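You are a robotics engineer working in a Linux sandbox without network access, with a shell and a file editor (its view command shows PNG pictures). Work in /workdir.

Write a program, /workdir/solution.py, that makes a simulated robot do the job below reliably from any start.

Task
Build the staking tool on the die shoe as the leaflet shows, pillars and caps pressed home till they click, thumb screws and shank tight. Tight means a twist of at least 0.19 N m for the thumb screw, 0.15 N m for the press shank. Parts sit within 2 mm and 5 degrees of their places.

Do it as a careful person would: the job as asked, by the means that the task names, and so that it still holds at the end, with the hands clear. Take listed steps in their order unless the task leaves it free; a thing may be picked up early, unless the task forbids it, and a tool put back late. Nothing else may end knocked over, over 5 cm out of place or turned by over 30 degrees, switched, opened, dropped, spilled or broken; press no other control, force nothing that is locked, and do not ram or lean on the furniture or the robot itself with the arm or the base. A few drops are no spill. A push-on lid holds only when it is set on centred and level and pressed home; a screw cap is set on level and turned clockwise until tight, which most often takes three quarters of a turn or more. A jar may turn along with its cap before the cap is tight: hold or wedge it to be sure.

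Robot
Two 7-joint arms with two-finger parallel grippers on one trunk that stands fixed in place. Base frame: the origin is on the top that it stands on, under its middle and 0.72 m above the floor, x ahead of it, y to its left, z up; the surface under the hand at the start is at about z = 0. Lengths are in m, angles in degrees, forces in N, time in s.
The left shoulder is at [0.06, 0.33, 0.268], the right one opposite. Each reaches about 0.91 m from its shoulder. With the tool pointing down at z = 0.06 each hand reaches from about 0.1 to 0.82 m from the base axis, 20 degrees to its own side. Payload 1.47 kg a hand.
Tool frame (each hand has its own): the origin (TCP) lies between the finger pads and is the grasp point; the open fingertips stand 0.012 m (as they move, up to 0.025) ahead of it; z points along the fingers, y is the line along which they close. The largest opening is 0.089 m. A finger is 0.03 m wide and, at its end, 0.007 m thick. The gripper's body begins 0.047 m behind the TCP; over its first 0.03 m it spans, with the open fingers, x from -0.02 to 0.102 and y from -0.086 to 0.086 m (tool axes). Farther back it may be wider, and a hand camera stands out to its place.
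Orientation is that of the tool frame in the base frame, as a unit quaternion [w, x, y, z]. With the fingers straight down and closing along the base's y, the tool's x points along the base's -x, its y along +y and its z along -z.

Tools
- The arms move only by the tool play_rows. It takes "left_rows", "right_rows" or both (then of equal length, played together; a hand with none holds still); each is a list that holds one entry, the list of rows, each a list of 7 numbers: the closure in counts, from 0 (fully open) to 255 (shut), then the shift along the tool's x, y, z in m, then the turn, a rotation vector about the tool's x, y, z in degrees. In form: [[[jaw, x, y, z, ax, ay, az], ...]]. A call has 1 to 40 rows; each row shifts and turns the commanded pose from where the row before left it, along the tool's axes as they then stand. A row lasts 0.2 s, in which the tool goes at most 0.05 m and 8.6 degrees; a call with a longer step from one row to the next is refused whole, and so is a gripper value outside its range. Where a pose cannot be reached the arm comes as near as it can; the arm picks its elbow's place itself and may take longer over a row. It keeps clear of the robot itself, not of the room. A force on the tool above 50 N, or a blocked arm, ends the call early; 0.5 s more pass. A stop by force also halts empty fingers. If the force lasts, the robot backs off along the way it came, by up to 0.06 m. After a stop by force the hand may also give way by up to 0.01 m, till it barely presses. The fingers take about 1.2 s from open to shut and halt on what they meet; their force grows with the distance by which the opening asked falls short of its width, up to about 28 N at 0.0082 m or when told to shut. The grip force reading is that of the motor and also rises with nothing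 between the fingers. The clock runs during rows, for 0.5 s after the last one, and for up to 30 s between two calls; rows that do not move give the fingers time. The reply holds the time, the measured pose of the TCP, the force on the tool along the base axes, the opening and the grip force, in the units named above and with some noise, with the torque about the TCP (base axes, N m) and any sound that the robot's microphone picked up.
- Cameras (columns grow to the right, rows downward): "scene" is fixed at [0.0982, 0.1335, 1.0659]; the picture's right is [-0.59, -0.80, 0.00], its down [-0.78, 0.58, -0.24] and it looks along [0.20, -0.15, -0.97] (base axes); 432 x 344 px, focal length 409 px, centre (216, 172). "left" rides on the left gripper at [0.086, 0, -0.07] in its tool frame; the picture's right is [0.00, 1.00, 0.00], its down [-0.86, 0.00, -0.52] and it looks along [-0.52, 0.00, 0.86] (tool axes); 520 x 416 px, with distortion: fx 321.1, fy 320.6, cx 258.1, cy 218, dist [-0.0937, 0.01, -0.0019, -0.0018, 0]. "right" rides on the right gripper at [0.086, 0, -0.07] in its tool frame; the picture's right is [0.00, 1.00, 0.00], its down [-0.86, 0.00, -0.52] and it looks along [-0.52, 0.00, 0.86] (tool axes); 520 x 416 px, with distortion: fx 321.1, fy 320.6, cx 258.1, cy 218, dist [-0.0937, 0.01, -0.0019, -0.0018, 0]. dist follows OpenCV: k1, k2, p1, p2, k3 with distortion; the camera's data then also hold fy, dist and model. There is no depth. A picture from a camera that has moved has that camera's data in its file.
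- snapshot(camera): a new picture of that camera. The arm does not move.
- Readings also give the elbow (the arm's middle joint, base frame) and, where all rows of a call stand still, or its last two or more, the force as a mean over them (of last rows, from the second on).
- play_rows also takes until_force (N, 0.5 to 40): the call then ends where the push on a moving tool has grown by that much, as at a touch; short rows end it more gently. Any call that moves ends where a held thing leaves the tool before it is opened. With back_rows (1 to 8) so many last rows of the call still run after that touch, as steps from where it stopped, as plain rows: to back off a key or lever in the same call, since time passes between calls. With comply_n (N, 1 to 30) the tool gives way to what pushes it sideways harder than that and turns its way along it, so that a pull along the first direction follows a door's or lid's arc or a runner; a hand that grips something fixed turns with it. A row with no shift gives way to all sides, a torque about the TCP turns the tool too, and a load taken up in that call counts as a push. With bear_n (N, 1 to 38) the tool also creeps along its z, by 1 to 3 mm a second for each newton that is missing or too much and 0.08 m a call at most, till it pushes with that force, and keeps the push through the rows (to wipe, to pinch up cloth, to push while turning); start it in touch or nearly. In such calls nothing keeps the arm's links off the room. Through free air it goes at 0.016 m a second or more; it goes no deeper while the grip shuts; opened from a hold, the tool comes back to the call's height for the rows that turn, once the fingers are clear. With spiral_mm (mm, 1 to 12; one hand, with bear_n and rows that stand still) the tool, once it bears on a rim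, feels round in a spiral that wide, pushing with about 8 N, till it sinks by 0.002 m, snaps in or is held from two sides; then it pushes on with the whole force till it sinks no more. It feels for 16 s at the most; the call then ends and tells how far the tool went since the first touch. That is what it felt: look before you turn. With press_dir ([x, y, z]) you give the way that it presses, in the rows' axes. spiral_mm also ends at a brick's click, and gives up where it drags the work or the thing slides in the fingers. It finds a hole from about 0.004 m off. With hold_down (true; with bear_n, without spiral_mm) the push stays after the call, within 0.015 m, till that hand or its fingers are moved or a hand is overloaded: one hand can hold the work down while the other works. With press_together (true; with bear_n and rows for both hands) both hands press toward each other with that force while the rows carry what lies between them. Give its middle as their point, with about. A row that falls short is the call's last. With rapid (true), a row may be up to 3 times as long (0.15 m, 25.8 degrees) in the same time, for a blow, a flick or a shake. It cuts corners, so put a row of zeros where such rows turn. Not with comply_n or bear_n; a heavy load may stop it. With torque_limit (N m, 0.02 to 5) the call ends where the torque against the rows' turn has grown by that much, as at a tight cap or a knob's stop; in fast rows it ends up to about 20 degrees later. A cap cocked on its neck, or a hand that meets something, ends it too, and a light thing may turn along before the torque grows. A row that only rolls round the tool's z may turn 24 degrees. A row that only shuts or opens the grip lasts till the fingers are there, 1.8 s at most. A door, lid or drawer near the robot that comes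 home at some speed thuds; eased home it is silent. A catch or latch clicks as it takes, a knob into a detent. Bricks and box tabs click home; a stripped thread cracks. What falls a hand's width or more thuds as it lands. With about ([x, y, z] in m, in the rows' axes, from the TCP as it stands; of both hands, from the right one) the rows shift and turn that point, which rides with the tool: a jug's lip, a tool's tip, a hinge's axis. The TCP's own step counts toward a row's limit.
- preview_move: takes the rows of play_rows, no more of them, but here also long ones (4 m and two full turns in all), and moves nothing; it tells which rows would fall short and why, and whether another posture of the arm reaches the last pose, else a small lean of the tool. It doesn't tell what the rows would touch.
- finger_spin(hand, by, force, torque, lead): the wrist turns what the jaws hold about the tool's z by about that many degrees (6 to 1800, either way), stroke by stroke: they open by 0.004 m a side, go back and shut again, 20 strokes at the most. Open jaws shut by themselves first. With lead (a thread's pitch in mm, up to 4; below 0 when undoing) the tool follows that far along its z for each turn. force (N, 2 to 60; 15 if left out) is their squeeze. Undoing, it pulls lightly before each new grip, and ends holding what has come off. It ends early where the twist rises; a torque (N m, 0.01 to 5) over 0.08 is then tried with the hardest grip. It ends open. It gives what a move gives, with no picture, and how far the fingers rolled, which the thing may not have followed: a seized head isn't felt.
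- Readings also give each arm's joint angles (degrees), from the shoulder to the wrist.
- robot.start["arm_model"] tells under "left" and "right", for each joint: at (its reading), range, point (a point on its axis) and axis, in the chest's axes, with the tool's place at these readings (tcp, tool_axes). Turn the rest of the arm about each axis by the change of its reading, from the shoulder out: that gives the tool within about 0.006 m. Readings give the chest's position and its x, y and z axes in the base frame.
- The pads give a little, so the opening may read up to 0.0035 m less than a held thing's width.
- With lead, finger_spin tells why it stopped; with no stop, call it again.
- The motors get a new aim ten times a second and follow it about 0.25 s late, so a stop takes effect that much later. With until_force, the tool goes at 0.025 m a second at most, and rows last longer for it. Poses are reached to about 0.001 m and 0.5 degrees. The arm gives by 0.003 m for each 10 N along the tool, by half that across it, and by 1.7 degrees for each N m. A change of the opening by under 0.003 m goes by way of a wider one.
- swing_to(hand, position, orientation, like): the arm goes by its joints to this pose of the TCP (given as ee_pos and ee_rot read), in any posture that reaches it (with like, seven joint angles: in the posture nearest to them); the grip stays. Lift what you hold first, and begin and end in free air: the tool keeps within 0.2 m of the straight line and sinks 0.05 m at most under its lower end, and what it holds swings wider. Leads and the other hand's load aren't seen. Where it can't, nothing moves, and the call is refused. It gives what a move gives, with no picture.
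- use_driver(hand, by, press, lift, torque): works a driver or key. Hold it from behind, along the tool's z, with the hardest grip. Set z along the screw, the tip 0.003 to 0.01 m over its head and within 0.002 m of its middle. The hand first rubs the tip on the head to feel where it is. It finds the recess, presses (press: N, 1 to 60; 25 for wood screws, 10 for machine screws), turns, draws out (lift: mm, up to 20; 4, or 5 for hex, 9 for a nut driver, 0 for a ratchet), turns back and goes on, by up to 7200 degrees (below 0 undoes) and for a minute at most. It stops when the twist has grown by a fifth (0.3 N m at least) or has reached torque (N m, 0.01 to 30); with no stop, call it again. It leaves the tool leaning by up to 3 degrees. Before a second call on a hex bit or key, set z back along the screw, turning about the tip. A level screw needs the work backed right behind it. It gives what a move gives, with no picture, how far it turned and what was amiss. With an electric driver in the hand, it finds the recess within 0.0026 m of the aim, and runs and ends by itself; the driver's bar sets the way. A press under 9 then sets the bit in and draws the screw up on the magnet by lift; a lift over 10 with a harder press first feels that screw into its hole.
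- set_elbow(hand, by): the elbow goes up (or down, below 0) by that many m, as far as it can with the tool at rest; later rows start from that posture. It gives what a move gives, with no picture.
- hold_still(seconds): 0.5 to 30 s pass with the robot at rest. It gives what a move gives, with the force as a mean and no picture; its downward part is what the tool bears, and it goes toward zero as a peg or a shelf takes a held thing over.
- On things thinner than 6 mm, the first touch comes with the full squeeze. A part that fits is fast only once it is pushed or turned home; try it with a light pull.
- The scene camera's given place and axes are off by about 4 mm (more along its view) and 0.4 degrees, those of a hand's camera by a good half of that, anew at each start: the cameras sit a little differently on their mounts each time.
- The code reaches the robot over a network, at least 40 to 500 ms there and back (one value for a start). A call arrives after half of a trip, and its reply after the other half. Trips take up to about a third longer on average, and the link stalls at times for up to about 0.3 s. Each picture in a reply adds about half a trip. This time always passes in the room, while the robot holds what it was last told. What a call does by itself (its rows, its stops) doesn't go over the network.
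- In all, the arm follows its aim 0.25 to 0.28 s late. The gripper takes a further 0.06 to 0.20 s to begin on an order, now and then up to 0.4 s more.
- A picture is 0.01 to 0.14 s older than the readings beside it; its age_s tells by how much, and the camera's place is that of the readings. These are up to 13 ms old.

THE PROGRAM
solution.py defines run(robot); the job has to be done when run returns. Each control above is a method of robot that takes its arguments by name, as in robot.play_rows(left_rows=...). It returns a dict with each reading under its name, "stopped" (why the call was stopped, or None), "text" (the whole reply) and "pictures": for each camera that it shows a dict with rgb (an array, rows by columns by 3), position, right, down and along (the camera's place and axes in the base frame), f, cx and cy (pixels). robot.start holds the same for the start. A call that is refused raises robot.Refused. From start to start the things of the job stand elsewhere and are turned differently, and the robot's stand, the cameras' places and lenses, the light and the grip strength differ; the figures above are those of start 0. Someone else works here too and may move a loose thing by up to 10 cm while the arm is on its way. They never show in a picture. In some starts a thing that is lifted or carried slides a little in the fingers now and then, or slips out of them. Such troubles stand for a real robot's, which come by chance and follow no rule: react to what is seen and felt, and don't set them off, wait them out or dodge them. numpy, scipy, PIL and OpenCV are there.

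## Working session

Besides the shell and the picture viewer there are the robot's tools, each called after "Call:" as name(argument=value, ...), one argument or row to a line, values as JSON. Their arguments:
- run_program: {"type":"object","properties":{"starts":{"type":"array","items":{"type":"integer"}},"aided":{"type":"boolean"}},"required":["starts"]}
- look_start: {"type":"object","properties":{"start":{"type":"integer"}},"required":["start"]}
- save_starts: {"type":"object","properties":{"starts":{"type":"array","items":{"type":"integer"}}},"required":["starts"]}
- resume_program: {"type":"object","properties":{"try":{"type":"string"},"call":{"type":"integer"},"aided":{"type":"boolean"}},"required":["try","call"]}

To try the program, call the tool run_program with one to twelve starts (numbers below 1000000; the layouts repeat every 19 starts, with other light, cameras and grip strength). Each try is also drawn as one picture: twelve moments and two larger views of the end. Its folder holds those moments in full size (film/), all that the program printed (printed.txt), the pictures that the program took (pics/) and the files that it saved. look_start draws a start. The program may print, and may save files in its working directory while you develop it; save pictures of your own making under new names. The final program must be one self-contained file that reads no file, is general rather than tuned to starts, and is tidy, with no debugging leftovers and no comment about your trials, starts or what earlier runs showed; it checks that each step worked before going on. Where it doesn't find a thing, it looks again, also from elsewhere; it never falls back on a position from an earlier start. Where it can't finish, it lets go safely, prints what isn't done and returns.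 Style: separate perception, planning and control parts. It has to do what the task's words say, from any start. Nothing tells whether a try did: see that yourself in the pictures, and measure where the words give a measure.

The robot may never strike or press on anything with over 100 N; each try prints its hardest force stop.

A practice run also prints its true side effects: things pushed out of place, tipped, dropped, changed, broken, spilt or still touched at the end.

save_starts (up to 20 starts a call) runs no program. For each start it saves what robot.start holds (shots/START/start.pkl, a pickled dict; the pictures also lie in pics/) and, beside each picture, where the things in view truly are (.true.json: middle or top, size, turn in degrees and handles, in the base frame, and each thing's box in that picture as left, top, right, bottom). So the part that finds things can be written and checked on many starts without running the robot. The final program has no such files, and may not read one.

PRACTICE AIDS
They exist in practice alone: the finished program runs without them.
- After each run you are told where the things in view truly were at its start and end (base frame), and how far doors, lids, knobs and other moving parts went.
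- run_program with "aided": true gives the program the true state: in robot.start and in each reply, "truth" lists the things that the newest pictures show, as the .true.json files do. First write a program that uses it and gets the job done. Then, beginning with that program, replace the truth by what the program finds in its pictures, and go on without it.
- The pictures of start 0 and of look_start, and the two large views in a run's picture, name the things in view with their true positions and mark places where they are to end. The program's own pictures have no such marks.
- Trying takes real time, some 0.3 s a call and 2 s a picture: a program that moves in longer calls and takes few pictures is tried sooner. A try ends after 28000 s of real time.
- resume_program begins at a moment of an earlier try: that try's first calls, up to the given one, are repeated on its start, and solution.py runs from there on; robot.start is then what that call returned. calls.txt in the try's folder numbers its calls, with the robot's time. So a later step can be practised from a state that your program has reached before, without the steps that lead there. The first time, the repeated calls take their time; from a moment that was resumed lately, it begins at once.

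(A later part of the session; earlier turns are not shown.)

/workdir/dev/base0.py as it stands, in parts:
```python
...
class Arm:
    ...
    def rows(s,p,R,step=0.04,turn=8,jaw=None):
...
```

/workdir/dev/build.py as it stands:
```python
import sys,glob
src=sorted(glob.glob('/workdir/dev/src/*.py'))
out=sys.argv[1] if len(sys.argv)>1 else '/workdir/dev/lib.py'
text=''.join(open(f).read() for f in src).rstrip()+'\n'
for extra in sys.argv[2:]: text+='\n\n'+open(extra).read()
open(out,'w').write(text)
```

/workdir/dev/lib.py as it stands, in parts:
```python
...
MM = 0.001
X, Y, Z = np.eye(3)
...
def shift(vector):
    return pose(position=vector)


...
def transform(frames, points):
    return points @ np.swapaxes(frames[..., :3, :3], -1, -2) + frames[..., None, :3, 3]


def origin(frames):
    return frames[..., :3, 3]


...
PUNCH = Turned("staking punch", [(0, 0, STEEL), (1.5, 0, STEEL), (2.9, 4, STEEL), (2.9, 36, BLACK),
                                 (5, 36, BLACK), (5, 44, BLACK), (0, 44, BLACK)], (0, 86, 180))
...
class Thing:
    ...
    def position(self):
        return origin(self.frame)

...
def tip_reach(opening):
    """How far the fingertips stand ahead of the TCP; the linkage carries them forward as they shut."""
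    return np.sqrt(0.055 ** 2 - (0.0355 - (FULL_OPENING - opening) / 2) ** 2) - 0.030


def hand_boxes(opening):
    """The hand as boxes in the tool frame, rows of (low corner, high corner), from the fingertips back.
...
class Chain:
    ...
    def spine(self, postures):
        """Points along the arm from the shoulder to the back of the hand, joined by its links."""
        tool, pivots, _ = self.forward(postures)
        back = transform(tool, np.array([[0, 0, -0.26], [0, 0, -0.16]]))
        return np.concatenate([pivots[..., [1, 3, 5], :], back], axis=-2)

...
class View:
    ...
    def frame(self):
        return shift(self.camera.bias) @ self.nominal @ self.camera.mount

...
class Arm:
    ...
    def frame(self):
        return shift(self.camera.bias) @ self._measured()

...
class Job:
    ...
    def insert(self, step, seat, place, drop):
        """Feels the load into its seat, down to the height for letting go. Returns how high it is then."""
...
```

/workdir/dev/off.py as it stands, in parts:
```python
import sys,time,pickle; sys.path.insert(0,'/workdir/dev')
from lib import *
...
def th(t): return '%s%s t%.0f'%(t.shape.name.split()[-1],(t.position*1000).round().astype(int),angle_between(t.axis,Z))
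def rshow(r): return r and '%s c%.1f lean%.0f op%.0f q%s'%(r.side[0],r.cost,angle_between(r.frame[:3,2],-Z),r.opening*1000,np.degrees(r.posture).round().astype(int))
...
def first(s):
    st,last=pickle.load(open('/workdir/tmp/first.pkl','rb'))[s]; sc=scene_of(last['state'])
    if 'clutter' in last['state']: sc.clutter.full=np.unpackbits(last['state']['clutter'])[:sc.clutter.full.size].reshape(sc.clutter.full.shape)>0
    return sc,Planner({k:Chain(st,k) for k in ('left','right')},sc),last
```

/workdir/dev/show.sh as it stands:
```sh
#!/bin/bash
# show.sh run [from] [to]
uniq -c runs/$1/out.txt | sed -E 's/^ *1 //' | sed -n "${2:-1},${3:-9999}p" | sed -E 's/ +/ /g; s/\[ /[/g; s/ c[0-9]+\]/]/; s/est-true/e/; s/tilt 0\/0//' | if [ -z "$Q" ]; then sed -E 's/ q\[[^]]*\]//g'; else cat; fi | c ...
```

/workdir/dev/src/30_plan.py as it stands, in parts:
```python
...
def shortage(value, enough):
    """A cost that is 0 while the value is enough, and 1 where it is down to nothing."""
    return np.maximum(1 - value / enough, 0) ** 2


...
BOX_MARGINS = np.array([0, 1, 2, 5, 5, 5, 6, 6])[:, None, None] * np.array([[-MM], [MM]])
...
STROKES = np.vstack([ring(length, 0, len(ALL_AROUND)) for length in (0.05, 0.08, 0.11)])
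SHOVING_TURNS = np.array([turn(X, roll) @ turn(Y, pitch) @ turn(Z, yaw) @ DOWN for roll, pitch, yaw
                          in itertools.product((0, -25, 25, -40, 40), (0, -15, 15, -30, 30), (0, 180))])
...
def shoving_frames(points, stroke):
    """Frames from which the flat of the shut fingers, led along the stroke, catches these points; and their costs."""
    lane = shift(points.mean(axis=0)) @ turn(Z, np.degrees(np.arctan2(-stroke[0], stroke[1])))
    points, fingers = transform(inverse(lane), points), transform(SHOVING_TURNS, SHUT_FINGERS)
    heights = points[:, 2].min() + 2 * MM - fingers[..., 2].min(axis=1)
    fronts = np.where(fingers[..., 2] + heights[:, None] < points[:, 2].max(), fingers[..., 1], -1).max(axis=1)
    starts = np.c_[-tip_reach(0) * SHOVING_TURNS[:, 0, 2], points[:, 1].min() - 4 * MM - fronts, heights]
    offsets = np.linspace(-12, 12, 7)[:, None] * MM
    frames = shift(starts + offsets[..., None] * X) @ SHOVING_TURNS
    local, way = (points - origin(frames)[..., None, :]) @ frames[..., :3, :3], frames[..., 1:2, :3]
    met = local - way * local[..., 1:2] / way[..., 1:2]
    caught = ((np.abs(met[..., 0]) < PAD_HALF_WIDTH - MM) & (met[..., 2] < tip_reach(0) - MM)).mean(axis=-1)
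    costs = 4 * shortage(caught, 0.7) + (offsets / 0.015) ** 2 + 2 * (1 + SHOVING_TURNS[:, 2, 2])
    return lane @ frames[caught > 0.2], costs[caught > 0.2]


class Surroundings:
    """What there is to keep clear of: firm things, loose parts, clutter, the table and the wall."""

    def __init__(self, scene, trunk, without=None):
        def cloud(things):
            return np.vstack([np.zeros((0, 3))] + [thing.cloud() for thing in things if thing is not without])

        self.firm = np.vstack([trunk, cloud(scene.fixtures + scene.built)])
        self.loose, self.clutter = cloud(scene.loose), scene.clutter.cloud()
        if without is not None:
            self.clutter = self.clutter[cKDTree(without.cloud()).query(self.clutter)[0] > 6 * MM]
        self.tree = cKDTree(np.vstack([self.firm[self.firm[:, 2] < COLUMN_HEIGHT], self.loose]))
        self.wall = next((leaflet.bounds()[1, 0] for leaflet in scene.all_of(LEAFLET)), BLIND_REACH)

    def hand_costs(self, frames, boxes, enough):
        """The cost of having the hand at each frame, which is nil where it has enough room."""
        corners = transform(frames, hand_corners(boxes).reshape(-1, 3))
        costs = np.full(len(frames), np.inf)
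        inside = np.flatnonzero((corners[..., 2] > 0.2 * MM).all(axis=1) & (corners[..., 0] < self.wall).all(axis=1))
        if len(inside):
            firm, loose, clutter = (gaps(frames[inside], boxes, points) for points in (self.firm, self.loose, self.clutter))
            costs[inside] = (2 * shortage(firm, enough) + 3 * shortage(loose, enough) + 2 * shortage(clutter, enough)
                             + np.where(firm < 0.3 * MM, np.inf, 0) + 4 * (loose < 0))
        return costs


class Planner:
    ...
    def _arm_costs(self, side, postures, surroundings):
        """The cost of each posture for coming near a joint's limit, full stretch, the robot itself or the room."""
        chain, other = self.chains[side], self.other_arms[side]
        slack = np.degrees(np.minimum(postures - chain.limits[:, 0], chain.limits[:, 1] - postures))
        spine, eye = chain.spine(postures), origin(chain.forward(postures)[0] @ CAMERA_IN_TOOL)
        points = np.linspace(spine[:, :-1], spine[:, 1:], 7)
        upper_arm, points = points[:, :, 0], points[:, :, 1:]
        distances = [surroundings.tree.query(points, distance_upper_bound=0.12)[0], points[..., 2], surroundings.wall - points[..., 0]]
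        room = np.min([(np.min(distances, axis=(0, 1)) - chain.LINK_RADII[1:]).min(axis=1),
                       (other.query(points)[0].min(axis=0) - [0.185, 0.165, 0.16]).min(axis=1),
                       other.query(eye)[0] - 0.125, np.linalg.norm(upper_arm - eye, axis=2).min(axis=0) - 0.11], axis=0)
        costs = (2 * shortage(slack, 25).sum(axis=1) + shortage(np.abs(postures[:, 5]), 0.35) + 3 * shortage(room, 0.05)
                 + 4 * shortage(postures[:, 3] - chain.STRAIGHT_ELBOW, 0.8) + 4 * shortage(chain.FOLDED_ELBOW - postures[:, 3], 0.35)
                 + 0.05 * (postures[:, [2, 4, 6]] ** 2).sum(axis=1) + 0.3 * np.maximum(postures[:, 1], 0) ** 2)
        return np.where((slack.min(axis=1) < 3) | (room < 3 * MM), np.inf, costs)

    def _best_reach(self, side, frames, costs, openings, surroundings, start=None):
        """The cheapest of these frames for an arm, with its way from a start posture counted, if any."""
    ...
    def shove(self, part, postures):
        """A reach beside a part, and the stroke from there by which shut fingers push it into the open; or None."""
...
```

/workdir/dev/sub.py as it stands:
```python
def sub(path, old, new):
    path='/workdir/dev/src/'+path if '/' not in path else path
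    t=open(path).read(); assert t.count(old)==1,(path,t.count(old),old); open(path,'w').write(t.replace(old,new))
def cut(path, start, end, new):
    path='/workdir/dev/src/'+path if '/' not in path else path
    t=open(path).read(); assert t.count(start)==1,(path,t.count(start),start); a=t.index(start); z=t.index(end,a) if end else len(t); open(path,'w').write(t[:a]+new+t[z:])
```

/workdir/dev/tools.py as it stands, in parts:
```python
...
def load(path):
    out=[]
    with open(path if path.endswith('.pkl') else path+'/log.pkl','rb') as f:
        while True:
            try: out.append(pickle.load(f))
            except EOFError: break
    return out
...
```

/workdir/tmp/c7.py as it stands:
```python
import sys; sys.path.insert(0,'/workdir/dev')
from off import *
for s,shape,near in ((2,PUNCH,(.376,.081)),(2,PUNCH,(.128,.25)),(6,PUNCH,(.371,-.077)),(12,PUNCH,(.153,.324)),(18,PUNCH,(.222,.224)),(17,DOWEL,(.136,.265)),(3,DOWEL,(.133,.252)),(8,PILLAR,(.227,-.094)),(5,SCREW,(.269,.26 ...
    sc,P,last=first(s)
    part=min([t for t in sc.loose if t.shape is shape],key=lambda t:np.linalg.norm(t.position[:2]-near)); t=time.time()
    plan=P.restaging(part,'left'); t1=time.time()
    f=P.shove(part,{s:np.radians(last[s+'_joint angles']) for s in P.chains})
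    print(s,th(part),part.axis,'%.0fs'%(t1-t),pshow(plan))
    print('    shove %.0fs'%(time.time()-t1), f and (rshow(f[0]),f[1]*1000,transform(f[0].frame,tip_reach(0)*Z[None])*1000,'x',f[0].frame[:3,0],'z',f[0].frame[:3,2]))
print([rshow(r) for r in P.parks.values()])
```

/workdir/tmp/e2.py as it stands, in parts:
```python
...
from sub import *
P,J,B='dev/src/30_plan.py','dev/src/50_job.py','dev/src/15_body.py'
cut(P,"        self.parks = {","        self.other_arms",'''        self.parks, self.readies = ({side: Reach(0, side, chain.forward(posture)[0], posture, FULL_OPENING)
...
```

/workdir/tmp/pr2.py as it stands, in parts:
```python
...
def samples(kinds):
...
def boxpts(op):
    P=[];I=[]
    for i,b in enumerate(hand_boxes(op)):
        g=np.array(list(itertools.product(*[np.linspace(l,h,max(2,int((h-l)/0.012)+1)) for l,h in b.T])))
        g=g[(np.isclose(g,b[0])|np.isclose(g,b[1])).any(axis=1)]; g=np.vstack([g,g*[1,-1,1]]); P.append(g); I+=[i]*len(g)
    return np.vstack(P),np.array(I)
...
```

Call:
run_program(
  starts=[16],
  aided=true,
)

```text
start 16: the program ran to its end; ended at 176 s after 931 calls; force stops 0; side effects: none; picture: runs/026_start16/film.png
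truly, at the start (base frame, m): anvil block middle [0.195, -0.276, 0.008], turned -84.0 degrees; punch plate middle [0.394, -0.309, 0.006], turned 37.0 degrees; backing plate middle [0.143, -0.522, 0.008], turned 120.0 degrees; dowel pin middle [0.477, 0.05, 0.015], turned 44.0 degrees; stop post middle [0.505, 0.256, 0.029], turned 48.0 degrees; die spring middle [0.224, -0.108, 0.024], turned 80.0 degrees; staking punch middle [0.401, -0.142, 0.004], turned -128.0 degrees; dowel pin middle [0.203, -0.01, 0.015], turned 34.0 degrees; stop post middle [0.24, 0.255, 0.029], turned -90.0 degrees; die spring middle [0.446, -0.503, 0.024], turned -108.0 degrees; staking punch middle [0.457, 0.113, 0.004], turned 8.0 degrees; guide pillar middle [0.423, 0.185, 0.05], turned -90.0 degrees; thumb screw middle [0.564, 0.133, 0.02], turned -144.0 degrees; pillar cap middle [0.229, -0.516, 0.008], turned -173.0 degrees; guide pillar middle [0.423, 0.135, 0.05], turned -90.0 degrees; thumb screw middle [0.254, -0.235, 0.02], turned 62.0 degrees
truly, at the end (base frame, m): anvil block middle [0.195, -0.276, 0.008], turned -84.0 degrees; punch plate middle [0.394, -0.309, 0.006], turned 37.0 degrees; backing plate middle [0.143, -0.522, 0.008], turned 120.0 degrees; dowel pin middle [0.477, 0.05, 0.015], turned 44.0 degrees; stop post middle [0.505, 0.256, 0.029], turned 48.0 degrees; die spring middle [0.224, -0.108, 0.024], turned 80.0 degrees; staking punch middle [0.401, -0.142, 0.004], turned -128.0 degrees; stop post middle [0.24, 0.255, 0.029], turned -90.0 degrees; die spring middle [0.446, -0.503, 0.024], turned -108.0 degrees; staking punch middle [0.457, 0.113, 0.004], turned 8.0 degrees; guide pillar middle [0.423, 0.185, 0.05], turned -90.0 degrees; thumb screw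 middle [0.564, 0.133, 0.02], turned -144.0 degrees; pillar cap middle [0.229, -0.516, 0.008], turned -173.0 degrees; guide pillar middle [0.423, 0.135, 0.05], turned -90.0 degrees; thumb screw middle [0.254, -0.235, 0.02], turned 62.0 degrees; pillar cap middle [0.385, -0.476, 0.008], turned -116.0 degrees
left 21 troubles 0
```

```bash
cd /workdir; export OMP_NUM_THREADS=1 OPENBLAS_NUM_THREADS=1; Q=1 W=200 dev/show.sh 026_start16 | head; cat tmp/pr1.py | head -20; cat > tmp/pr4.py <<'E'
import sys; sys.path.insert(0,'tmp')
import pr1; from pr2 import *
import pr2
pr2.D=pickle.load(open('runs/026_start16/probe.pkl','rb'))
S=pr2.samples(('cross',)); print(len(S))
sh=CH['left'].shoulder; rows=[]
for s in S:
    P,I=boxpts(s[1]); W=transform(s[0],P); r=np.linalg.norm(W[:,:2]-sh[:2],axis=1); k=r.argmin()
    sp=CH['right'].spine(s[-1]); L=np.linspace(sp[1:-1],sp[2:],9); lr=np.linalg.norm(L[...,:2]-sh[:2],axis=-1).min(0)
    az=np.degrees(np.arctan2(*(origin(s[0])-sh)[1::-1]))
    rows.append((I[k],r[k],W[k,2],az,*lr,s[4]))
R=np.array(rows)
print('hand r',np.percentile(R[:,1]*1000,[0,10,50,90,97,100]))
for i in range(8):
    m=R[:,0]==i
    if m.sum(): print(i,m.sum(),np.percentile(R[m,1]*1000,[0,10,50,90,100]).round())
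m=R[:,1]>0.068
print((R[m]*[1,1000,1000,1,1000,1000,1000,1]).round()[np.argsort(R[m,3])])
print('links min',np.percentile(R[:,4:7]*1000,[0,5,50],axis=0))
E
python tmp/pr4.py
```

```text
[10 17s] parked [-147.9 0.3 82. 93.9 -0.2 83.1 -95.9] [-142.3 -0.9 75.7 94.4 0.9 82.6 -96.8]
[16 26s] ready [0. -22.9 0. 124.8 -0.1 78.1 -30.1]
[24 136s] parked [-146.7 7.3 86.3 89.2 -7.4 87.3 -90.4] [-147.8 0.3 82. 93.9 -0.3 83.1 -95.9]
[30 146s] ready [0.3 -22.9 -0.2 124.9 -0.1 78.1 -29.9]
[31 148s] end; rss MB 153
import sys,re; sys.path.insert(0,'dev')
from off import *
D=pickle.load(open('runs/025_start16/probe.pkl','rb'))
def parse(t):
    m=re.search(r'\(row (\d+): ([^;]*); short by ([\d.]+) m and ([\d.]+) deg',t)
    return (int(m[1]),m[2],float(m[3]),float(m[4])) if m else None
if __name__=='__main__':
  print(Counter((d[0],(parse(d[5]) or [0,d[5][:40]])[1]) for d in D))
  for side in('right','left'):
    T=[d for d in D if d[0]=='tip' and d[1]==side]; hs=sorted({d[3] for d in T})
    print('az  ',' '.join('%5d'%(h*1000) for h in hs))
    for az in sorted({d[2] for d in T}):
        row=[]
        for d in T:
            if d[2]==az:
                p=parse(d[5]); row.append('   --' if not p else '%4d%s'%(200-20*(p[0]-1)+p[2]*1000,{'the arm would meet the other arm':'o',"the arm would meet the robot's body":'b'}.get(p[1],'?')) if p[0]>1 else '    x')
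        print('%4d'%az,' '.join(row))
379
hand r [ 42.23  49.95  60.62  73.71  82.3  238.43]
0 76 [ 50.  55.  66.  73. 238.]
3 81 [ 45.  49.  59.  70. 199.]
4 45 [ 48.  51.  63.  74. 184.]
5 84 [ 48.  51.  64.  82. 113.]
6 93 [42. 48. 56. 65. 76.]
[[   5.   69.  151. -101.  176.  113.  113.    0.]
 [   5.   71.   86.  -99.  193.  185.  151.    1.]
 [   5.   77.  177.  -94.  199.  139.  139.    1.]
 [   5.   69.  109.  -87.  206.  133.  126.    1.]
 [   5.   74.  171.  -85.  195.  146.  143.    1.]
 [   0.  238.   17.  -81.  476.  440.  370.    1.]
 [   3.  199.   63.  -79.  347.  311.  287.    1.]
 [   4.   68.  188.  -79.  202.  128.  126.    0.]
 [   5.   77.  111.  -77.  206.  132.  124.    1.]
 [   4.  184.   91.  -75.  331.  331.  301.    1.]
 [   5.   76.  110.  -74.  200.  131.  123.    1.]
 [   4.   69.  189.  -73.  205.  132.  129.    0.]
 [   3.  166.  191.  -72.  351.  349.  287.    1.]
 [   5.   79.  106.  -71.  182.  171.  138.    1.]
 [   3.   69.   67.  -71.  209.  185.  155.    1.]
 [   0.   77.  122.  -70.  229.  176.  147.    0.]
 [   5.   69.  116.  -66.  212.  155.  134.    1.]
 [   4.   69.   77.  -66.  205.  131.  128.    1.]
 [   3.   68.   69.  -64.  212.  181.  154.    1.]
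 [   5.   79.  230.  -63.  248.  184.  148.    0.]
 [   4.   69.   84.  -62.  231.  158.  141.    1.]
 [   3.   70.   75.  -58.  229.  191.  161.    1.]
 [   5.   76.  108.  -57.  188.  123.  122.    1.]
 [   0.   71.   19.  -55.  262.  262.  214.    1.]
 [   5.   76.  114.  -53.  202.  153.  135.    1.]
 [   3.   71.   54.  -50.  193.  192.  156.    1.]
 [   3.   74.   75.  -50.  208.  206.  171.    1.]
 [   0.   69.   29.  -50.  267.  267.  228.    1.]
 [   5.   83.  305.  -46.  214.  141.  132.    0.]
 [   0.   71.   29.  -43.  268.  268.  229.    1.]
 [   5.   87.  219.  -42.  192.  135.  131.    0.]
 [   5.   72.  114.  -40.  188.  144.  131.    1.]
 [   5.   87.  217.  -39.  178.  128.  127.    0.]
 [   3.   75.   73.  -39.  212.  190.  163.    1.]
 [   4.   73.   76.  -38.  221.  153.  141.    1.]
 [   5.   82.  110.  -38.  182.  139.  130.    1.]
 [   5.   77.  219.  -38.  180.  133.  128.    0.]
 [   0.   70.   21.  -37.  220.  220.  193.    1.]
 [   4.   75.   81.  -37.  196.  151.  143.    1.]
 [   0.   69.   22.  -36.  242.  242.  197.    1.]
 [   5.   78.  103.  -36.  166.  163.  143.    1.]
 [   4.   69.   88.  -35.  237.  171.  148.    1.]
 [   0.   70.   24.  -35.  246.  246.  215.    1.]
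 [   0.   71.   28.  -33.  276.  276.  226.    1.]
 [   0.   72.   24.  -31.  241.  241.  210.    1.]
 [   0.   71.   15.  -31.  208.  208.  171.    1.]
 [   0.   72.   28.  -31.  274.  274.  225.    1.]
 [   0.   72.   25.  -30.  242.  242.  215.    1.]
 [   6.   70.  155.  -29.  249.  249.  207.    1.]
 [   0.   69.   12.  -29.  195.  194.  162.    1.]
 [   5.   84.  192.  -29.  180.  128.  126.    1.]
 [   6.   70.  211.  -28.  187.  172.  156.    0.]
 [   5.   75.  109.  -28.  164.  133.  128.    1.]
 [   5.   81.  218.  -27.  164.  125.  123.    0.]
 [   0.   73.   15.  -27.  204.  200.  162.    1.]
 [   3.   68.   75.  -27.  201.  201.  195.    1.]
 [   0.   72.   13.  -26.  189.  184.  152.    1.]
 [   0.   74.   13.  -24.  194.  188.  154.    1.]
 [   5.   81.  109.  -24.  184.  146.  134.    1.]
 [   3.   76.   68.  -24.  209.  185.  160.    1.]
 [   0.   74.   18.  -24.  211.  211.  179.    1.]
 [   0.   72.   25.  -23.  245.  245.  214.    1.]
 [   0.   71.  131.  -22.  247.  247.  201.    1.]
 [   0.   70.  133.  -21.  254.  254.  208.    1.]
 [   0.   73.   22.  -20.  247.  247.  208.    1.]
 [   3.   70.   80.  -19.  245.  243.  184.    1.]
 [   0.   69.   17.  -19.  204.  204.  173.    1.]
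 [   0.   76.   28.  -18.  250.  250.  220.    1.]
 [   0.   73.   27.  -18.  273.  273.  227.    1.]
 [   0.   70.  128.  -17.  219.  219.  177.    1.]
 [   0.   77.   21.  -15.  210.  210.  188.    1.]
 [   0.   69.   15.  -12.  212.  212.  194.    1.]
 [   5.   83.  112.  -11.  186.  172.  144.    1.]
 [   0.   73.   16.  -11.  238.  238.  209.    1.]
 [   4.   72.   80.   -9.  149.  147.  146.    1.]
 [   0.   72.  131.   -8.  239.  239.  200.    1.]
 [   5.   82.  225.   -8.  163.  160.  142.    0.]
 [   5.   68.  224.   -7.  160.  146.  126.    0.]
 [   0.   73.   28.   -7.  273.  273.  231.    1.]
 [   3.   71.   85.   -6.  210.  210.  185.    1.]
 [   5.   88.  113.   -3.  156.  151.  140.    1.]
 [   4.   77.   86.   -3.  163.  162.  155.    1.]
 [   4.   77.   80.   -1.  151.  143.  140.    1.]
 [   0.   73.  133.   -1.  238.  238.  200.    1.]
 [   4.   74.   85.   -0.  169.  164.  151.    1.]
 [   5.   70.  129.    6.  184.  184.  163.    1.]
 [   5.   73.  195.   11.  145.  135.  131.    1.]
 [   5.   75.  124.   13.  181.  181.  169.    1.]
 [   5.  113.  281.   13.  147.  134.  134.    0.]
 [   5.   79.  301.   15.  190.  161.  131.    0.]
 [   6.   76.   78.   18.  187.  187.  191.    1.]]
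links min [[139.74 112.69 112.69]
 [163.67 130.29 123.65]
 [222.37 191.73 168.06]]
```

```bash
cd /workdir; export OMP_NUM_THREADS=1 OPENBLAS_NUM_THREADS=1; python - <<'E'
import sys; sys.path.insert(0,'/workdir/dev')
from sub import *
sub('dev/src/30_plan.py',"[0.185, 0.165, 0.16]","[0.17, 0.14, 0.135]")
E
python dev/build.py; cat > tmp/c8.py <<'E'
import sys; sys.path.insert(0,'/workdir/dev')
from off import *
sc,P,last=first(12)
part=min([t for t in sc.loose if t.shape is PUNCH],key=lambda t:np.linalg.norm(t.position[:2]-(.153,.324)))
print([th(t) for t in sc.loose if np.linalg.norm(t.position-part.position)<0.2])
S=Surroundings(sc,P.trunk,without=part); print('clutter',len(S.clutter),(np.linalg.norm(S.clutter-part.position,axis=1)<0.08).sum())
boxes=hand_boxes(0)+BOX_MARGINS
for stroke in STROKES[:24]:
    fr,c=shoving_frames(part.cloud(),stroke)
    h=np.array([S.hand_costs(shift(s*stroke)@fr,boxes,6*MM) for s in (0,.3,.6,1)])
    tot=c+h.max(0)
    r=[P._best_reach(s,fr,tot,np.zeros(len(fr)),S).cost for s in P.chains]
    print((stroke*1000).round(),len(fr),np.isfinite(h).sum(1),'%.1f'%tot.min(),r)
f=P.shove(part,{s:np.radians(last[s+'_joint angles']) for s in P.chains})
print(f and (rshow(f[0]),f[1]*1000,transform(f[0].frame,tip_reach(0)*Z[None])*1000,'x',f[0].frame[:3,0],'z',f[0].frame[:3,2]))
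E
python tmp/c8.py
```

```text
['screw[215 181  20] t0', 'punch[153 324   4] t86', 'punch[151 181   4] t86']
clutter 41182 0
[50.  0.  0.] 30 [0 0 0 6] inf [inf, inf]
[48. 13.  0.] 38 [0 0 0 8] inf [inf, inf]
[43. 25.  0.] 42 [0 0 0 4] inf [inf, inf]
[35. 35.  0.] 50 [0 0 0 1] inf [inf, inf]
[25. 43.  0.] 60 [0 0 0 0] inf [inf, inf]
[13. 48.  0.] 58 [1 1 1 1] 2.5 [np.float64(inf), np.float64(inf)]
[ 0. 50.  0.] 48 [2 2 2 2] 1.5 [np.float64(inf), np.float64(inf)]
[-13.  48.   0.] 42 [6 2 2 2] 1.8 [np.float64(inf), np.float64(inf)]
[-25.  43.   0.] 40 [8 2 1 1] 3.5 [np.float64(inf), np.float64(inf)]
[-35.  35.   0.] 32 [6 0 0 0] inf [inf, inf]
[-43.  25.   0.] 22 [4 0 0 0] inf [inf, inf]
[-48.  13.   0.] 18 [4 0 0 0] inf [inf, inf]
[-50.   0.   0.] 30 [6 0 0 0] inf [inf, inf]
[-48. -13.   0.] 38 [8 8 0 0] inf [inf, inf]
[-43. -25.   0.] 42 [8 0 0 0] inf [inf, inf]
[-35. -35.   0.] 50 [10  1  0  0] inf [inf, inf]
[-25. -43.   0.] 60 [6 0 0 0] inf [inf, inf]
[-13. -48.   0.] 58 [2 1 1 1] 2.5 [np.float64(inf), np.float64(inf)]
[ -0. -50.   0.] 48 [2 2 2 2] 1.5 [np.float64(inf), np.float64(inf)]
[ 13. -48.   0.] 42 [2 2 2 2] 1.8 [np.float64(inf), np.float64(inf)]
[ 25. -43.   0.] 40 [1 1 1 4] 3.5 [np.float64(inf), np.float64(inf)]
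[ 35. -35.   0.] 32 [0 0 0 6] inf [inf, inf]
[ 43. -25.   0.] 22 [0 0 0 4] inf [inf, inf]
[ 48. -13.   0.] 18 [0 0 4 4] inf [inf, inf]
None
```

```bash
cd /workdir; export OMP_NUM_THREADS=1 OPENBLAS_NUM_THREADS=1; cat > tmp/e3.py <<'E'
import sys; sys.path.insert(0,'/workdir/dev')
from sub import *
P='dev/src/30_plan.py'
cut(P,"    local, way = (points - origin(frames)","class Surroundings",'''    local, way = (points - origin(frames)[..., None, :]) @ frames[..., :3, :3], frames[..., 1:2, :3] + 1e-9
    crossings = np.array([(corner * MM + tip_reach(0) * Z - local) / way for corner in np.array([(-13, -7, -60), (13, 7, -1)])])
    caught = (crossings.min(axis=0).max(axis=-1) < crossings.max(axis=0).min(axis=-1)).mean(axis=-1)
    costs = 4 * shortage(caught, 0.7) + (offsets / 0.015) ** 2 + 2 * (1 + SHOVING_TURNS[:, 2, 2])
    return lane @ frames[caught > 0.12], costs[caught > 0.12]


''')
E
python tmp/e3.py; python dev/build.py; python tmp/c8.py; sed -i 's/,(17,DOWEL.*)):/):/' tmp/c7.py; python tmp/c7.py
```

```text
['screw[215 181  20] t0', 'punch[153 324   4] t86', 'punch[151 181   4] t86']
clutter 41182 0
[50.  0.  0.] 186 [ 0  4 18 30] inf [inf, inf]
[48. 13.  0.] 206 [ 0  1 12 38] inf [inf, inf]
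[43. 25.  0.] 226 [ 0  0  0 24] inf [inf, inf]
[35. 35.  0.] 236 [ 0  0  2 14] inf [inf, inf]
[25. 43.  0.] 238 [ 4  5  8 18] 4.7 [np.float64(inf), np.float64(7.312510362082627)]
[13. 48.  0.] 230 [18 18 18 28] 1.8 [np.float64(11.18099760952751), np.float64(2.9464792901987544)]
[ 0. 50.  0.] 248 [42 32 24 23] 1.5 [np.float64(17.842442256447143), np.float64(1.810032959566408)]
[-13.  48.   0.] 226 [54 41 31 21] 1.8 [np.float64(6.99280834875897), np.float64(1.9592955846040676)]
[-25.  43.   0.] 202 [39 28 21 12] 3.0 [np.float64(13.928763523511716), np.float64(3.25913957221624)]
[-35.  35.   0.] 192 [28 15  7  4] 4.1 [np.float64(13.891709256302043), np.float64(4.396624789540073)]
[-43.  25.   0.] 176 [26 16  2  0] inf [inf, inf]
[-48.  13.   0.] 176 [26  6  2  0] inf [inf, inf]
[-50.   0.   0.] 186 [30 22 18  0] inf [inf, inf]
[-48. -13.   0.] 206 [36 32 13  0] inf [inf, inf]
[-43. -25.   0.] 226 [42 19  0  0] inf [inf, inf]
[-35. -35.   0.] 236 [34 20  3  1] inf [inf, inf]
[-25. -43.   0.] 238 [35 21 11  6] 3.7 [np.float64(15.436255393102153), np.float64(inf)]
[-13. -48.   0.] 230 [41 31 23 18] 1.8 [np.float64(8.11324116501888), np.float64(5.439702040511883)]
[ -0. -50.   0.] 248 [34 24 23 26] 1.5 [np.float64(9.075346593998603), np.float64(4.853763451617045)]
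[ 13. -48.   0.] 226 [21 21 24 41] 1.8 [np.float64(12.853086464605722), np.float64(4.122275939923888)]
[ 25. -43.   0.] 202 [12 17 21 31] 3.2 [np.float64(inf), np.float64(4.989195994307652)]
[ 35. -35.   0.] 192 [ 3  7 10 34] 4.0 [np.float64(inf), np.float64(5.571062477909994)]
[ 43. -25.   0.] 176 [ 0  3 12 29] inf [inf, inf]
[ 48. -13.   0.] 176 [ 0  8 26 29] inf [inf, inf]
('r c2.1 lean29 op0 q[ 74  36   5 108  50  23  30]', array([ -0.03, 110.  ,   0.  ]), array([[153.94, 290.67,   8.48]]), 'x', array([ 0.97,  0.11, -0.23]), 'z', array([-0.26,  0.41, -0.88]))
2 punch[376  81   4] t86 [0.34 0.94 0.07] 7s cost 11.6 grip c7.0 tip[ 8.2 10.3] w10 drop1.8 | l c3.9 lean56 op14 q[   8   23    1  136   67   62 -157] | l c0.7 lean56 op24 q[  50   42    5  104   99   38 -139]
    shove 6s ('l c0.7 lean0 op0 q[ 41  14   0 137   0  28  41]', array([ 0.02, 80.  ,  0.  ]), array([[384.82,  48.8 ,   2.  ]]), 'x', array([ 1., -0.,  0.]), 'z', array([ 0.,  0., -1.]))
2 punch[128 250   4] t86 [ 0.94 -0.34  0.07] 7s cost 6.3 grip c4.4 tip[2.7 8.5] w10 drop1.7 | r c0.2 lean26 op24 q[ 72  37   2 103  36  45  67] | r c1.5 lean26 op24 q[ 28  -2   0 156  -1  51  -1]
    shove 1s ('r c2.5 lean42 op0 q[  99   30   -4  119  -81   33 -123]', array([77.28, 20.68,  0.  ]), array([[101.2 , 241.08,   9.47]]), 'x', array([ 0.41, -0.89, -0.2 ]), 'z', array([ 0.53,  0.41, -0.74]))
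6 punch[371 -77   4] t86 [0.25 0.96 0.07] 6s None
    shove 9s ('l c1.7 lean0 op0 q[ 49  23   0 123   0  33  49]', array([ -0.01, -80.  ,   0.  ]), array([[384.18, -43.13,   2.  ]]), 'x', array([ 1., -0.,  0.]), 'z', array([ 0.,  0., -1.]))
12 punch[153 324   4] t86 [0.34 0.94 0.07] 7s None
    shove 1s ('r c2.1 lean29 op0 q[ 74  36   5 108  50  23  30]', array([ -0.03, 110.  ,   0.  ]), array([[153.94, 290.67,   8.48]]), 'x', array([ 0.97,  0.11, -0.23]), 'z', array([-0.26,  0.41, -0.88]))
18 punch[222 224   4] t86 [-0.78 -0.62  0.07] 9s None
    shove 1s ('r c1.0 lean0 op0 q[ 71  36   0 101   0  42 -19]', array([-80.  ,   0.01,   0.  ]), array([[251.01, 217.59,   2.  ]]), 'x', array([0., 1., 0.]), 'z', array([ 0.,  0., -1.]))
['l c0.0 lean3 op89 q[-156    0   90   94    0   83  -96]', 'r c0.0 lean3 op89 q[-156    0   90   94    0   83  -96]']
```

```bash
cd /workdir; python dev/build.py solution.py dev/hook.py; cp solution.py tmp/solution_027.py
```

```text
(no output)
```

Call:
run_program(
  starts=[2,6,12,18,14,17,4,10],
  aided=true,
)

```text
start 2: the program ran to its end; ended at 3302 s after 1382 calls; force stops 0; side effects: none; picture: runs/027_start2/film.png
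truly, at the start (base frame, m): anvil block middle [0.219, -0.008, 0.008], turned -165.0 degrees; punch plate middle [0.545, -0.24, 0.006], turned 19.0 degrees; backing plate middle [0.353, -0.177, 0.008], turned -5.0 degrees; dowel pin middle [0.45, 0.159, 0.015], turned 139.0 degrees; stop post middle [0.429, 0.066, 0.029], turned 156.0 degrees; die spring middle [0.251, -0.336, 0.024], turned 142.0 degrees; staking punch middle [0.129, 0.251, 0.004], turned 69.0 degrees; dowel pin middle [0.127, 0.149, 0.015], turned -79.0 degrees; stop post middle [0.478, -0.035, 0.029], turned 114.0 degrees; die spring middle [0.396, -0.406, 0.024], turned -103.0 degrees; staking punch middle [0.376, 0.082, 0.004], turned 161.0 degrees; guide pillar middle [0.423, 0.385, 0.05], turned -90.0 degrees; thumb screw middle [0.478, 0.1, 0.02], turned 149.0 degrees; pillar cap middle [0.204, -0.077, 0.008], turned -102.0 degrees; guide pillar middle [0.423, 0.335, 0.05], turned -90.0 degrees; thumb screw middle [0.207, 0.135, 0.02], turned -112.0 degrees
truly, at the end (base frame, m): punch plate middle [0.318, 0.05, 0.074], turned 90.0 degrees; backing plate middle [0.319, 0.049, 0.088], turned -90.0 degrees; thumb screw middle [0.318, 0.083, 0.094], turned 132.0 degrees; pillar cap middle [0.318, 0.122, 0.094], turned -117.0 degrees; thumb screw middle [0.318, 0.017, 0.094], turned -153.0 degrees; press shank middle [0.319, 0.049, 0.117], turned 177.0 degrees; narrow yellow plug middle [0.288, -0.665, 0.004], turned 0.0 degrees; wide yellow plug middle [0.333, -0.667, 0.005], turned 0.0 degrees; wireless mouse base middle [0.283, 0.629, 0.008], turned -86.0 degrees; side frame middle [0.374, 0.637, 0.015], turned -93.0 degrees
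left 0 troubles 22

start 6: the program ran to its end; ended at 1997 s after 879 calls; force stops 0; side effects: none; picture: runs/027_start6/film.png
truly, at the start (base frame, m): anvil block middle [0.348, -0.227, 0.008], turned 61.0 degrees; punch plate middle [0.4, -0.365, 0.006], turned -172.0 degrees; backing plate middle [0.136, -0.187, 0.008], turned -147.0 degrees; dowel pin middle [0.455, 0.162, 0.015], turned 127.0 degrees; stop post middle [0.469, -0.137, 0.029], turned 159.0 degrees; die spring middle [0.505, -0.261, 0.024], turned 21.0 degrees; staking punch middle [0.412, 0.335, 0.004], turned -25.0 degrees; dowel pin middle [0.452, 0.3, 0.015], turned 83.0 degrees; stop post middle [0.169, 0.178, 0.029], turned -114.0 degrees; die spring middle [0.423, -0.265, 0.024], turned -34.0 degrees; staking punch middle [0.372, -0.077, 0.004], turned 165.0 degrees; guide pillar middle [0.423, 0.285, 0.05], turned -90.0 degrees; thumb screw middle [0.234, 0.083, 0.02], turned -122.0 degrees; pillar cap middle [0.144, -0.074, 0.008], turned 166.0 degrees; guide pillar middle [0.423, 0.235, 0.05], turned -90.0 degrees; thumb screw middle [0.31, -0.154, 0.02], turned 117.0 degrees
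truly, at the end (base frame, m): punch plate middle [0.318, -0.051, 0.074], turned -90.0 degrees; backing plate middle [0.318, -0.051, 0.088], turned -89.0 degrees; die spring middle [0.319, 0.022, 0.044], turned 125.0 degrees; thumb screw middle [0.318, -0.084, 0.094], turned 171.0 degrees; pillar cap middle [0.318, 0.022, 0.094], turned 156.0 degrees; thumb screw middle [0.318, -0.018, 0.094], turned 101.0 degrees; press shank middle [0.318, -0.051, 0.117], turned 164.0 degrees; narrow yellow plug middle [0.288, -0.765, 0.004], turned 0.0 degrees; wide yellow plug middle [0.333, -0.767, 0.005], turned 0.0 degrees; circuit board middle [0.405, 0.93, 0.027], turned -90.0 degrees; wireless mouse base middle [0.283, 0.529, 0.008], turned -86.0 degrees
left 0 troubles 0

start 12: the program ran to its end; ended at 1894 s after 834 calls; force stops 0; side effects: none; picture: runs/027_start12/film.png
truly, at the start (base frame, m): anvil block middle [0.098, 0.085, 0.008], turned 97.0 degrees; punch plate middle [0.429, -0.302, 0.006], turned 82.0 degrees; backing plate middle [0.286, -0.31, 0.008], turned -180.0 degrees; dowel pin middle [0.402, 0.15, 0.015], turned 170.0 degrees; stop post middle [0.363, 0.138, 0.029], turned 159.0 degrees; die spring middle [0.395, -0.157, 0.024], turned 154.0 degrees; staking punch middle [0.152, 0.182, 0.004], turned 103.0 degrees; dowel pin middle [0.409, 0.302, 0.015], turned 53.0 degrees; stop post middle [0.393, 0.09, 0.029], turned 53.0 degrees; die spring middle [0.306, -0.097, 0.024], turned -136.0 degrees; staking punch middle [0.153, 0.324, 0.004], turned 158.0 degrees; guide pillar middle [0.373, 0.435, 0.05], turned -90.0 degrees; thumb screw middle [0.205, 0.047, 0.02], turned 156.0 degrees; pillar cap middle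 [0.387, -0.075, 0.008], turned -29.0 degrees; guide pillar middle [0.373, 0.385, 0.05], turned -90.0 degrees; thumb screw middle [0.215, 0.181, 0.02], turned 62.0 degrees
truly, at the end (base frame, m): anvil block middle [0.268, 0.101, 0.028], turned 90.0 degrees; punch plate middle [0.269, 0.1, 0.074], turned 90.0 degrees; backing plate middle [0.286, -0.31, 0.008], turned -180.0 degrees; die spring middle [0.268, 0.173, 0.044], turned -144.0 degrees; die spring middle [0.268, 0.027, 0.044], turned -162.0 degrees; staking punch middle [0.147, 0.307, 0.004], turned 164.0 degrees; guide pillar middle [0.268, 0.172, 0.05], turned -137.0 degrees; thumb screw middle [0.241, -0.201, 0.02], turned -141.0 degrees; pillar cap middle [0.387, -0.075, 0.008], turned -29.0 degrees; guide pillar middle [0.268, 0.028, 0.05], turned 169.0 degrees; thumb screw middle [0.479, 0.501, 0.02], turned 62.0 degrees; pillar cap middle [0.233, -0.098, 0.008], turned -97.0 degrees; press shank middle [0.48, 0.37, 0.028], turned -12.0 degrees; wide yellow plug middle [0.284, -0.616, 0.005], turned 0.0 degrees; narrow yellow plug middle [0.239, -0.615, 0.004], turned 0.0 degrees; palm cover middle [0.408, 0.631, 0.01], turned -95.0 degrees
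left 10 troubles 8

start 18: the program ran to its end; ended at 2349 s after 1061 calls; force stops 0; side effects: none; picture: runs/027_start18/film.png
truly, at the start (base frame, m): anvil block middle [0.136, -0.144, 0.008], turned 129.0 degrees; punch plate middle [0.242, -0.142, 0.006], turned -80.0 degrees; backing plate middle [0.314, 0.036, 0.008], turned 78.0 degrees; dowel pin middle [0.354, 0.445, 0.015], turned -70.0 degrees; stop post middle [0.395, 0.073, 0.029], turned 48.0 degrees; die spring middle [0.466, -0.262, 0.024], turned 109.0 degrees; staking punch middle [0.333, 0.531, 0.004], turned -54.0 degrees; dowel pin middle [0.416, 0.468, 0.015], turned -149.0 degrees; stop post middle [0.385, 0.196, 0.029], turned 61.0 degrees; die spring middle [0.3, -0.329, 0.024], turned -136.0 degrees; staking punch middle [0.223, 0.223, 0.004], turned -51.0 degrees; guide pillar middle [0.323, 0.435, 0.05], turned -90.0 degrees; thumb screw middle [0.306, 0.223, 0.02], turned -130.0 degrees; pillar cap middle [0.118, 0.102, 0.008], turned 30.0 degrees; guide pillar middle [0.323, 0.385, 0.05], turned -90.0 degrees; thumb screw middle [0.341, 0.16, 0.02], turned 51.0 degrees
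truly, at the end (base frame, m): anvil block middle [0.217, 0.1, 0.028], turned 90.0 degrees; punch plate middle [0.218, 0.1, 0.074], turned -90.0 degrees; backing plate middle [0.314, 0.036, 0.008], turned 78.0 degrees; dowel pin middle [0.218, 0.077, 0.019], turned -129.0 degrees; stop post middle [0.218, 0.053, 0.033], turned 64.0 degrees; die spring middle [0.218, 0.173, 0.044], turned -162.0 degrees; staking punch middle [0.218, 0.092, 0.066], turned -75.0 degrees; dowel pin middle [0.218, 0.123, 0.019], turned 100.0 degrees; stop post middle [0.218, 0.147, 0.033], turned 74.0 degrees; die spring middle [0.219, 0.028, 0.044], turned 91.0 degrees; staking punch middle [0.191, 0.234, 0.004], turned -101.0 degrees; guide pillar middle [0.218, 0.172, 0.05], turned -57.0 degrees; thumb screw middle [0.306, 0.223, 0.02], turned -130.0 degrees; pillar cap middle [0.118, 0.102, 0.008], turned 30.0 degrees; guide pillar middle [0.218, 0.028, 0.05], turned -145.0 degrees; thumb screw middle [0.341, 0.16, 0.02], turned 51.0 degrees
left 10 troubles 16

start 14: the program ran to its end; ended at 2161 s after 1016 calls; force stops 0; side effects: none; picture: runs/027_start14/film.png
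truly, at the start (base frame, m): anvil block middle [0.452, 0.125, 0.008], turned 52.0 degrees; punch plate middle [0.472, -0.137, 0.006], turned 74.0 degrees; backing plate middle [0.453, 0.016, 0.008], turned -142.0 degrees; dowel pin middle [0.255, 0.478, 0.015], turned 113.0 degrees; stop post middle [0.376, 0.213, 0.029], turned -105.0 degrees; die spring middle [0.355, 0.043, 0.024], turned -98.0 degrees; staking punch middle [0.24, 0.286, 0.004], turned -9.0 degrees; dowel pin middle [0.497, 0.214, 0.015], turned -140.0 degrees; stop post middle [0.377, 0.274, 0.029], turned 142.0 degrees; staking punch middle [0.513, 0.473, 0.004], turned -112.0 degrees; guide pillar middle [0.423, 0.535, 0.05], turned -90.0 degrees; thumb screw middle [0.2, 0.284, 0.02], turned -21.0 degrees; pillar cap middle [0.14, 0.015, 0.008], turned 165.0 degrees; guide pillar middle [0.423, 0.485, 0.05], turned -90.0 degrees; thumb screw middle [0.462, 0.529, 0.02], turned 30.0 degrees; pillar cap middle [0.209, -0.1, 0.008], turned 15.0 degrees
truly, at the end (base frame, m): anvil block middle [0.318, 0.2, 0.028], turned 90.0 degrees; punch plate middle [0.318, 0.199, 0.074], turned 90.0 degrees; backing plate middle [0.318, 0.2, 0.088], turned -90.0 degrees; die spring middle [0.318, 0.128, 0.044], turned -55.0 degrees; die spring middle [0.318, 0.272, 0.044], turned -55.0 degrees; thumb screw middle [0.318, 0.166, 0.094], turned -39.0 degrees; pillar cap middle [0.318, 0.128, 0.094], turned -133.0 degrees; guide pillar middle [0.318, 0.128, 0.05], turned -160.0 degrees; thumb screw middle [0.318, 0.232, 0.094], turned -46.0 degrees; pillar cap middle [0.318, 0.272, 0.094], turned -74.0 degrees; press shank middle [0.318, 0.2, 0.117], turned -155.0 degrees; side frame middle [0.374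, 0.787, 0.015], turned -93.0 degrees; right click button middle [0.298, 0.639, 0.009], turned -93.0 degrees; left click button middle [0.373, 0.639, 0.009], turned -87.0 degrees; palm cover middle [0.458, 0.731, 0.01], turned -95.0 degrees
left 0 troubles 0

start 17: the program ran to its end; ended at 3879 s after 1662 calls; force stops 0; side effects: none; picture: runs/027_start17/film.png
truly, at the start (base frame, m): anvil block middle [0.273, -0.113, 0.008], turned 104.0 degrees; punch plate middle [0.416, 0.038, 0.006], turned -105.0 degrees; backing plate middle [0.218, -0.269, 0.008], turned 142.0 degrees; dowel pin middle [0.444, 0.284, 0.015], turned -40.0 degrees; stop post middle [0.327, 0.102, 0.029], turned -116.0 degrees; die spring middle [0.391, 0.164, 0.024], turned 67.0 degrees; staking punch middle [0.184, 0.284, 0.004], turned -13.0 degrees; stop post middle [0.318, 0.442, 0.034], turned -138.0 degrees; die spring middle [0.131, -0.187, 0.024], turned -108.0 degrees; staking punch middle [0.362, 0.214, 0.004], turned 68.0 degrees; guide pillar middle [0.373, 0.485, 0.05], turned -90.0 degrees; thumb screw middle [0.501, 0.461, 0.02], turned 73.0 degrees; pillar cap middle [0.437, -0.179, 0.008], turned 164.0 degrees; guide pillar middle [0.373, 0.435, 0.05], turned -90.0 degrees; thumb screw middle [0.158, 0.072, 0.02], turned -108.0 degrees; pillar cap middle [0.082, 0.007, 0.008], turned -27.0 degrees
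truly, at the end (base frame, m): anvil block middle [0.268, 0.151, 0.028], turned 90.0 degrees; punch plate middle [0.268, 0.15, 0.074], turned -90.0 degrees; backing plate middle [0.268, 0.15, 0.088], turned 90.0 degrees; die spring middle [0.268, 0.078, 0.044], turned 103.0 degrees; stop post middle [0.268, 0.103, 0.033], turned 168.0 degrees; thumb screw middle [0.268, 0.183, 0.094], turned -12.0 degrees; pillar cap middle [0.268, 0.222, 0.094], turned -97.0 degrees; guide pillar middle [0.268, 0.078, 0.05], turned -167.0 degrees; thumb screw middle [0.268, 0.117, 0.094], turned -161.0 degrees; pillar cap middle [0.268, 0.078, 0.094], turned -112.0 degrees; press shank middle [0.268, 0.15, 0.117], turned -94.0 degrees; side frame middle [0.324, 0.737, 0.015], turned -93.0 degrees; palm cover middle [0.408, 0.681, 0.01], turned -95.0 degrees; left click button middle [0.323, 0.589, 0.009], turned -87.0 degrees; wide yellow plug middle [0.283, -0.567, 0.005], turned 0.0 degrees; narrow yellow plug middle [0.238, -0.565, 0.004], turned 0.0 degrees
left 0 troubles 12

start 4: the program ran to its end; ended at 1980 s after 947 calls; force stops 0; side effects: none; picture: runs/027_start4/film.png
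truly, at the start (base frame, m): anvil block middle [0.121, 0.077, 0.008], turned -23.0 degrees; punch plate middle [0.365, -0.086, 0.006], turned -169.0 degrees; backing plate middle [0.197, -0.308, 0.008], turned -178.0 degrees; stop post middle [0.405, 0.275, 0.029], turned 150.0 degrees; die spring middle [0.232, -0.064, 0.024], turned -82.0 degrees; staking punch middle [0.442, 0.294, 0.004], turned 83.0 degrees; stop post middle [0.419, 0.187, 0.029], turned -132.0 degrees; die spring middle [0.43, 0.111, 0.024], turned -9.0 degrees; staking punch middle [0.358, 0.19, 0.004], turned 80.0 degrees; guide pillar middle [0.373, 0.435, 0.05], turned -90.0 degrees; thumb screw middle [0.208, 0.308, 0.02], turned 123.0 degrees; pillar cap middle [0.288, -0.314, 0.008], turned -125.0 degrees; guide pillar middle [0.373, 0.385, 0.05], turned -90.0 degrees; thumb screw middle [0.136, 0.191, 0.02], turned -83.0 degrees; pillar cap middle [0.246, -0.162, 0.008], turned 20.0 degrees; press shank middle [0.352, 0.151, 0.012], turned -84.0 degrees
truly, at the end (base frame, m): anvil block middle [0.268, 0.1, 0.028], turned -90.0 degrees; punch plate middle [0.268, 0.099, 0.074], turned -90.0 degrees; backing plate middle [0.268, 0.1, 0.088], turned 91.0 degrees; die spring middle [0.269, 0.172, 0.044], turned -20.0 degrees; thumb screw middle [0.268, 0.132, 0.094], turned 118.0 degrees; pillar cap middle [0.268, 0.172, 0.094], turned 62.0 degrees; thumb screw middle [0.268, 0.066, 0.094], turned -115.0 degrees; pillar cap middle [0.268, 0.028, 0.094], turned 3.0 degrees; press shank middle [0.268, 0.1, 0.117], turned -153.0 degrees; side frame middle [0.324, 0.687, 0.015], turned -93.0 degrees; wide yellow plug middle [0.283, -0.617, 0.005], turned 0.0 degrees; narrow yellow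 plug middle [0.238, -0.615, 0.004], turned 0.0 degrees; palm cover middle [0.408, 0.631, 0.01], turned -95.0 degrees; right click button middle [0.248, 0.539, 0.009], turned -93.0 degrees; left click button middle [0.323, 0.539, 0.009], turned -87.0 degrees; leaflet middle [0.577, 0.88, 0.133], turned -90.0 degrees
left 0 troubles 1

start 10: the program ran to its end; ended at 2485 s after 1087 calls; force stops 0; side effects: none; picture: runs/027_start10/film.png
truly, at the start (base frame, m): anvil block middle [0.536, -0.293, 0.008], turned -5.0 degrees; punch plate middle [0.416, -0.2, 0.006], turned 104.0 degrees; backing plate middle [0.281, -0.377, 0.008], turned 40.0 degrees; dowel pin middle [0.407, -0.009, 0.015], turned 81.0 degrees; stop post middle [0.566, 0.333, 0.029], turned -120.0 degrees; die spring middle [0.38, -0.047, 0.024], turned 36.0 degrees; staking punch middle [0.385, 0.458, 0.004], turned 60.0 degrees; stop post middle [0.085, 0.205, 0.029], turned 12.0 degrees; die spring middle [0.083, -0.223, 0.024], turned -45.0 degrees; staking punch middle [0.46, 0.298, 0.004], turned 118.0 degrees; guide pillar middle [0.373, 0.335, 0.05], turned -90.0 degrees; thumb screw middle [0.211, 0.102, 0.02], turned 178.0 degrees; pillar cap middle [0.351, 0.104, 0.008], turned -7.0 degrees; guide pillar middle [0.373, 0.285, 0.05], turned -90.0 degrees; thumb screw middle [0.118, 0.004, 0.02], turned 93.0 degrees; pillar cap middle [0.291, -0.2, 0.008], turned -11.0 degrees
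truly, at the end (base frame, m): anvil block middle [0.268, 0.0, 0.028], turned 90.0 degrees; punch plate middle [0.268, 0.0, 0.074], turned 90.0 degrees; backing plate middle [0.268, 0.0, 0.088], turned 90.0 degrees; thumb screw middle [0.268, 0.033, 0.094], turned 109.0 degrees; pillar cap middle [0.268, -0.072, 0.094], turned -159.0 degrees; thumb screw middle [0.268, -0.033, 0.094], turned 58.0 degrees; pillar cap middle [0.268, 0.072, 0.094], turned -28.0 degrees; press shank middle [0.268, 0.0, 0.117], turned 101.0 degrees; wide yellow plug middle [0.283, -0.717, 0.005], turned 0.0 degrees; narrow yellow plug middle [0.238, -0.715, 0.004], turned 0.0 degrees; side frame middle [0.323, 0.587, 0.015], turned -93.0 degrees; wireless mouse base middle [0.233, 0.579, 0.008], turned -86.0 degrees; leaflet middle [0.577, 0.78, 0.133], turned -90.0 degrees
left 0 troubles 4
```

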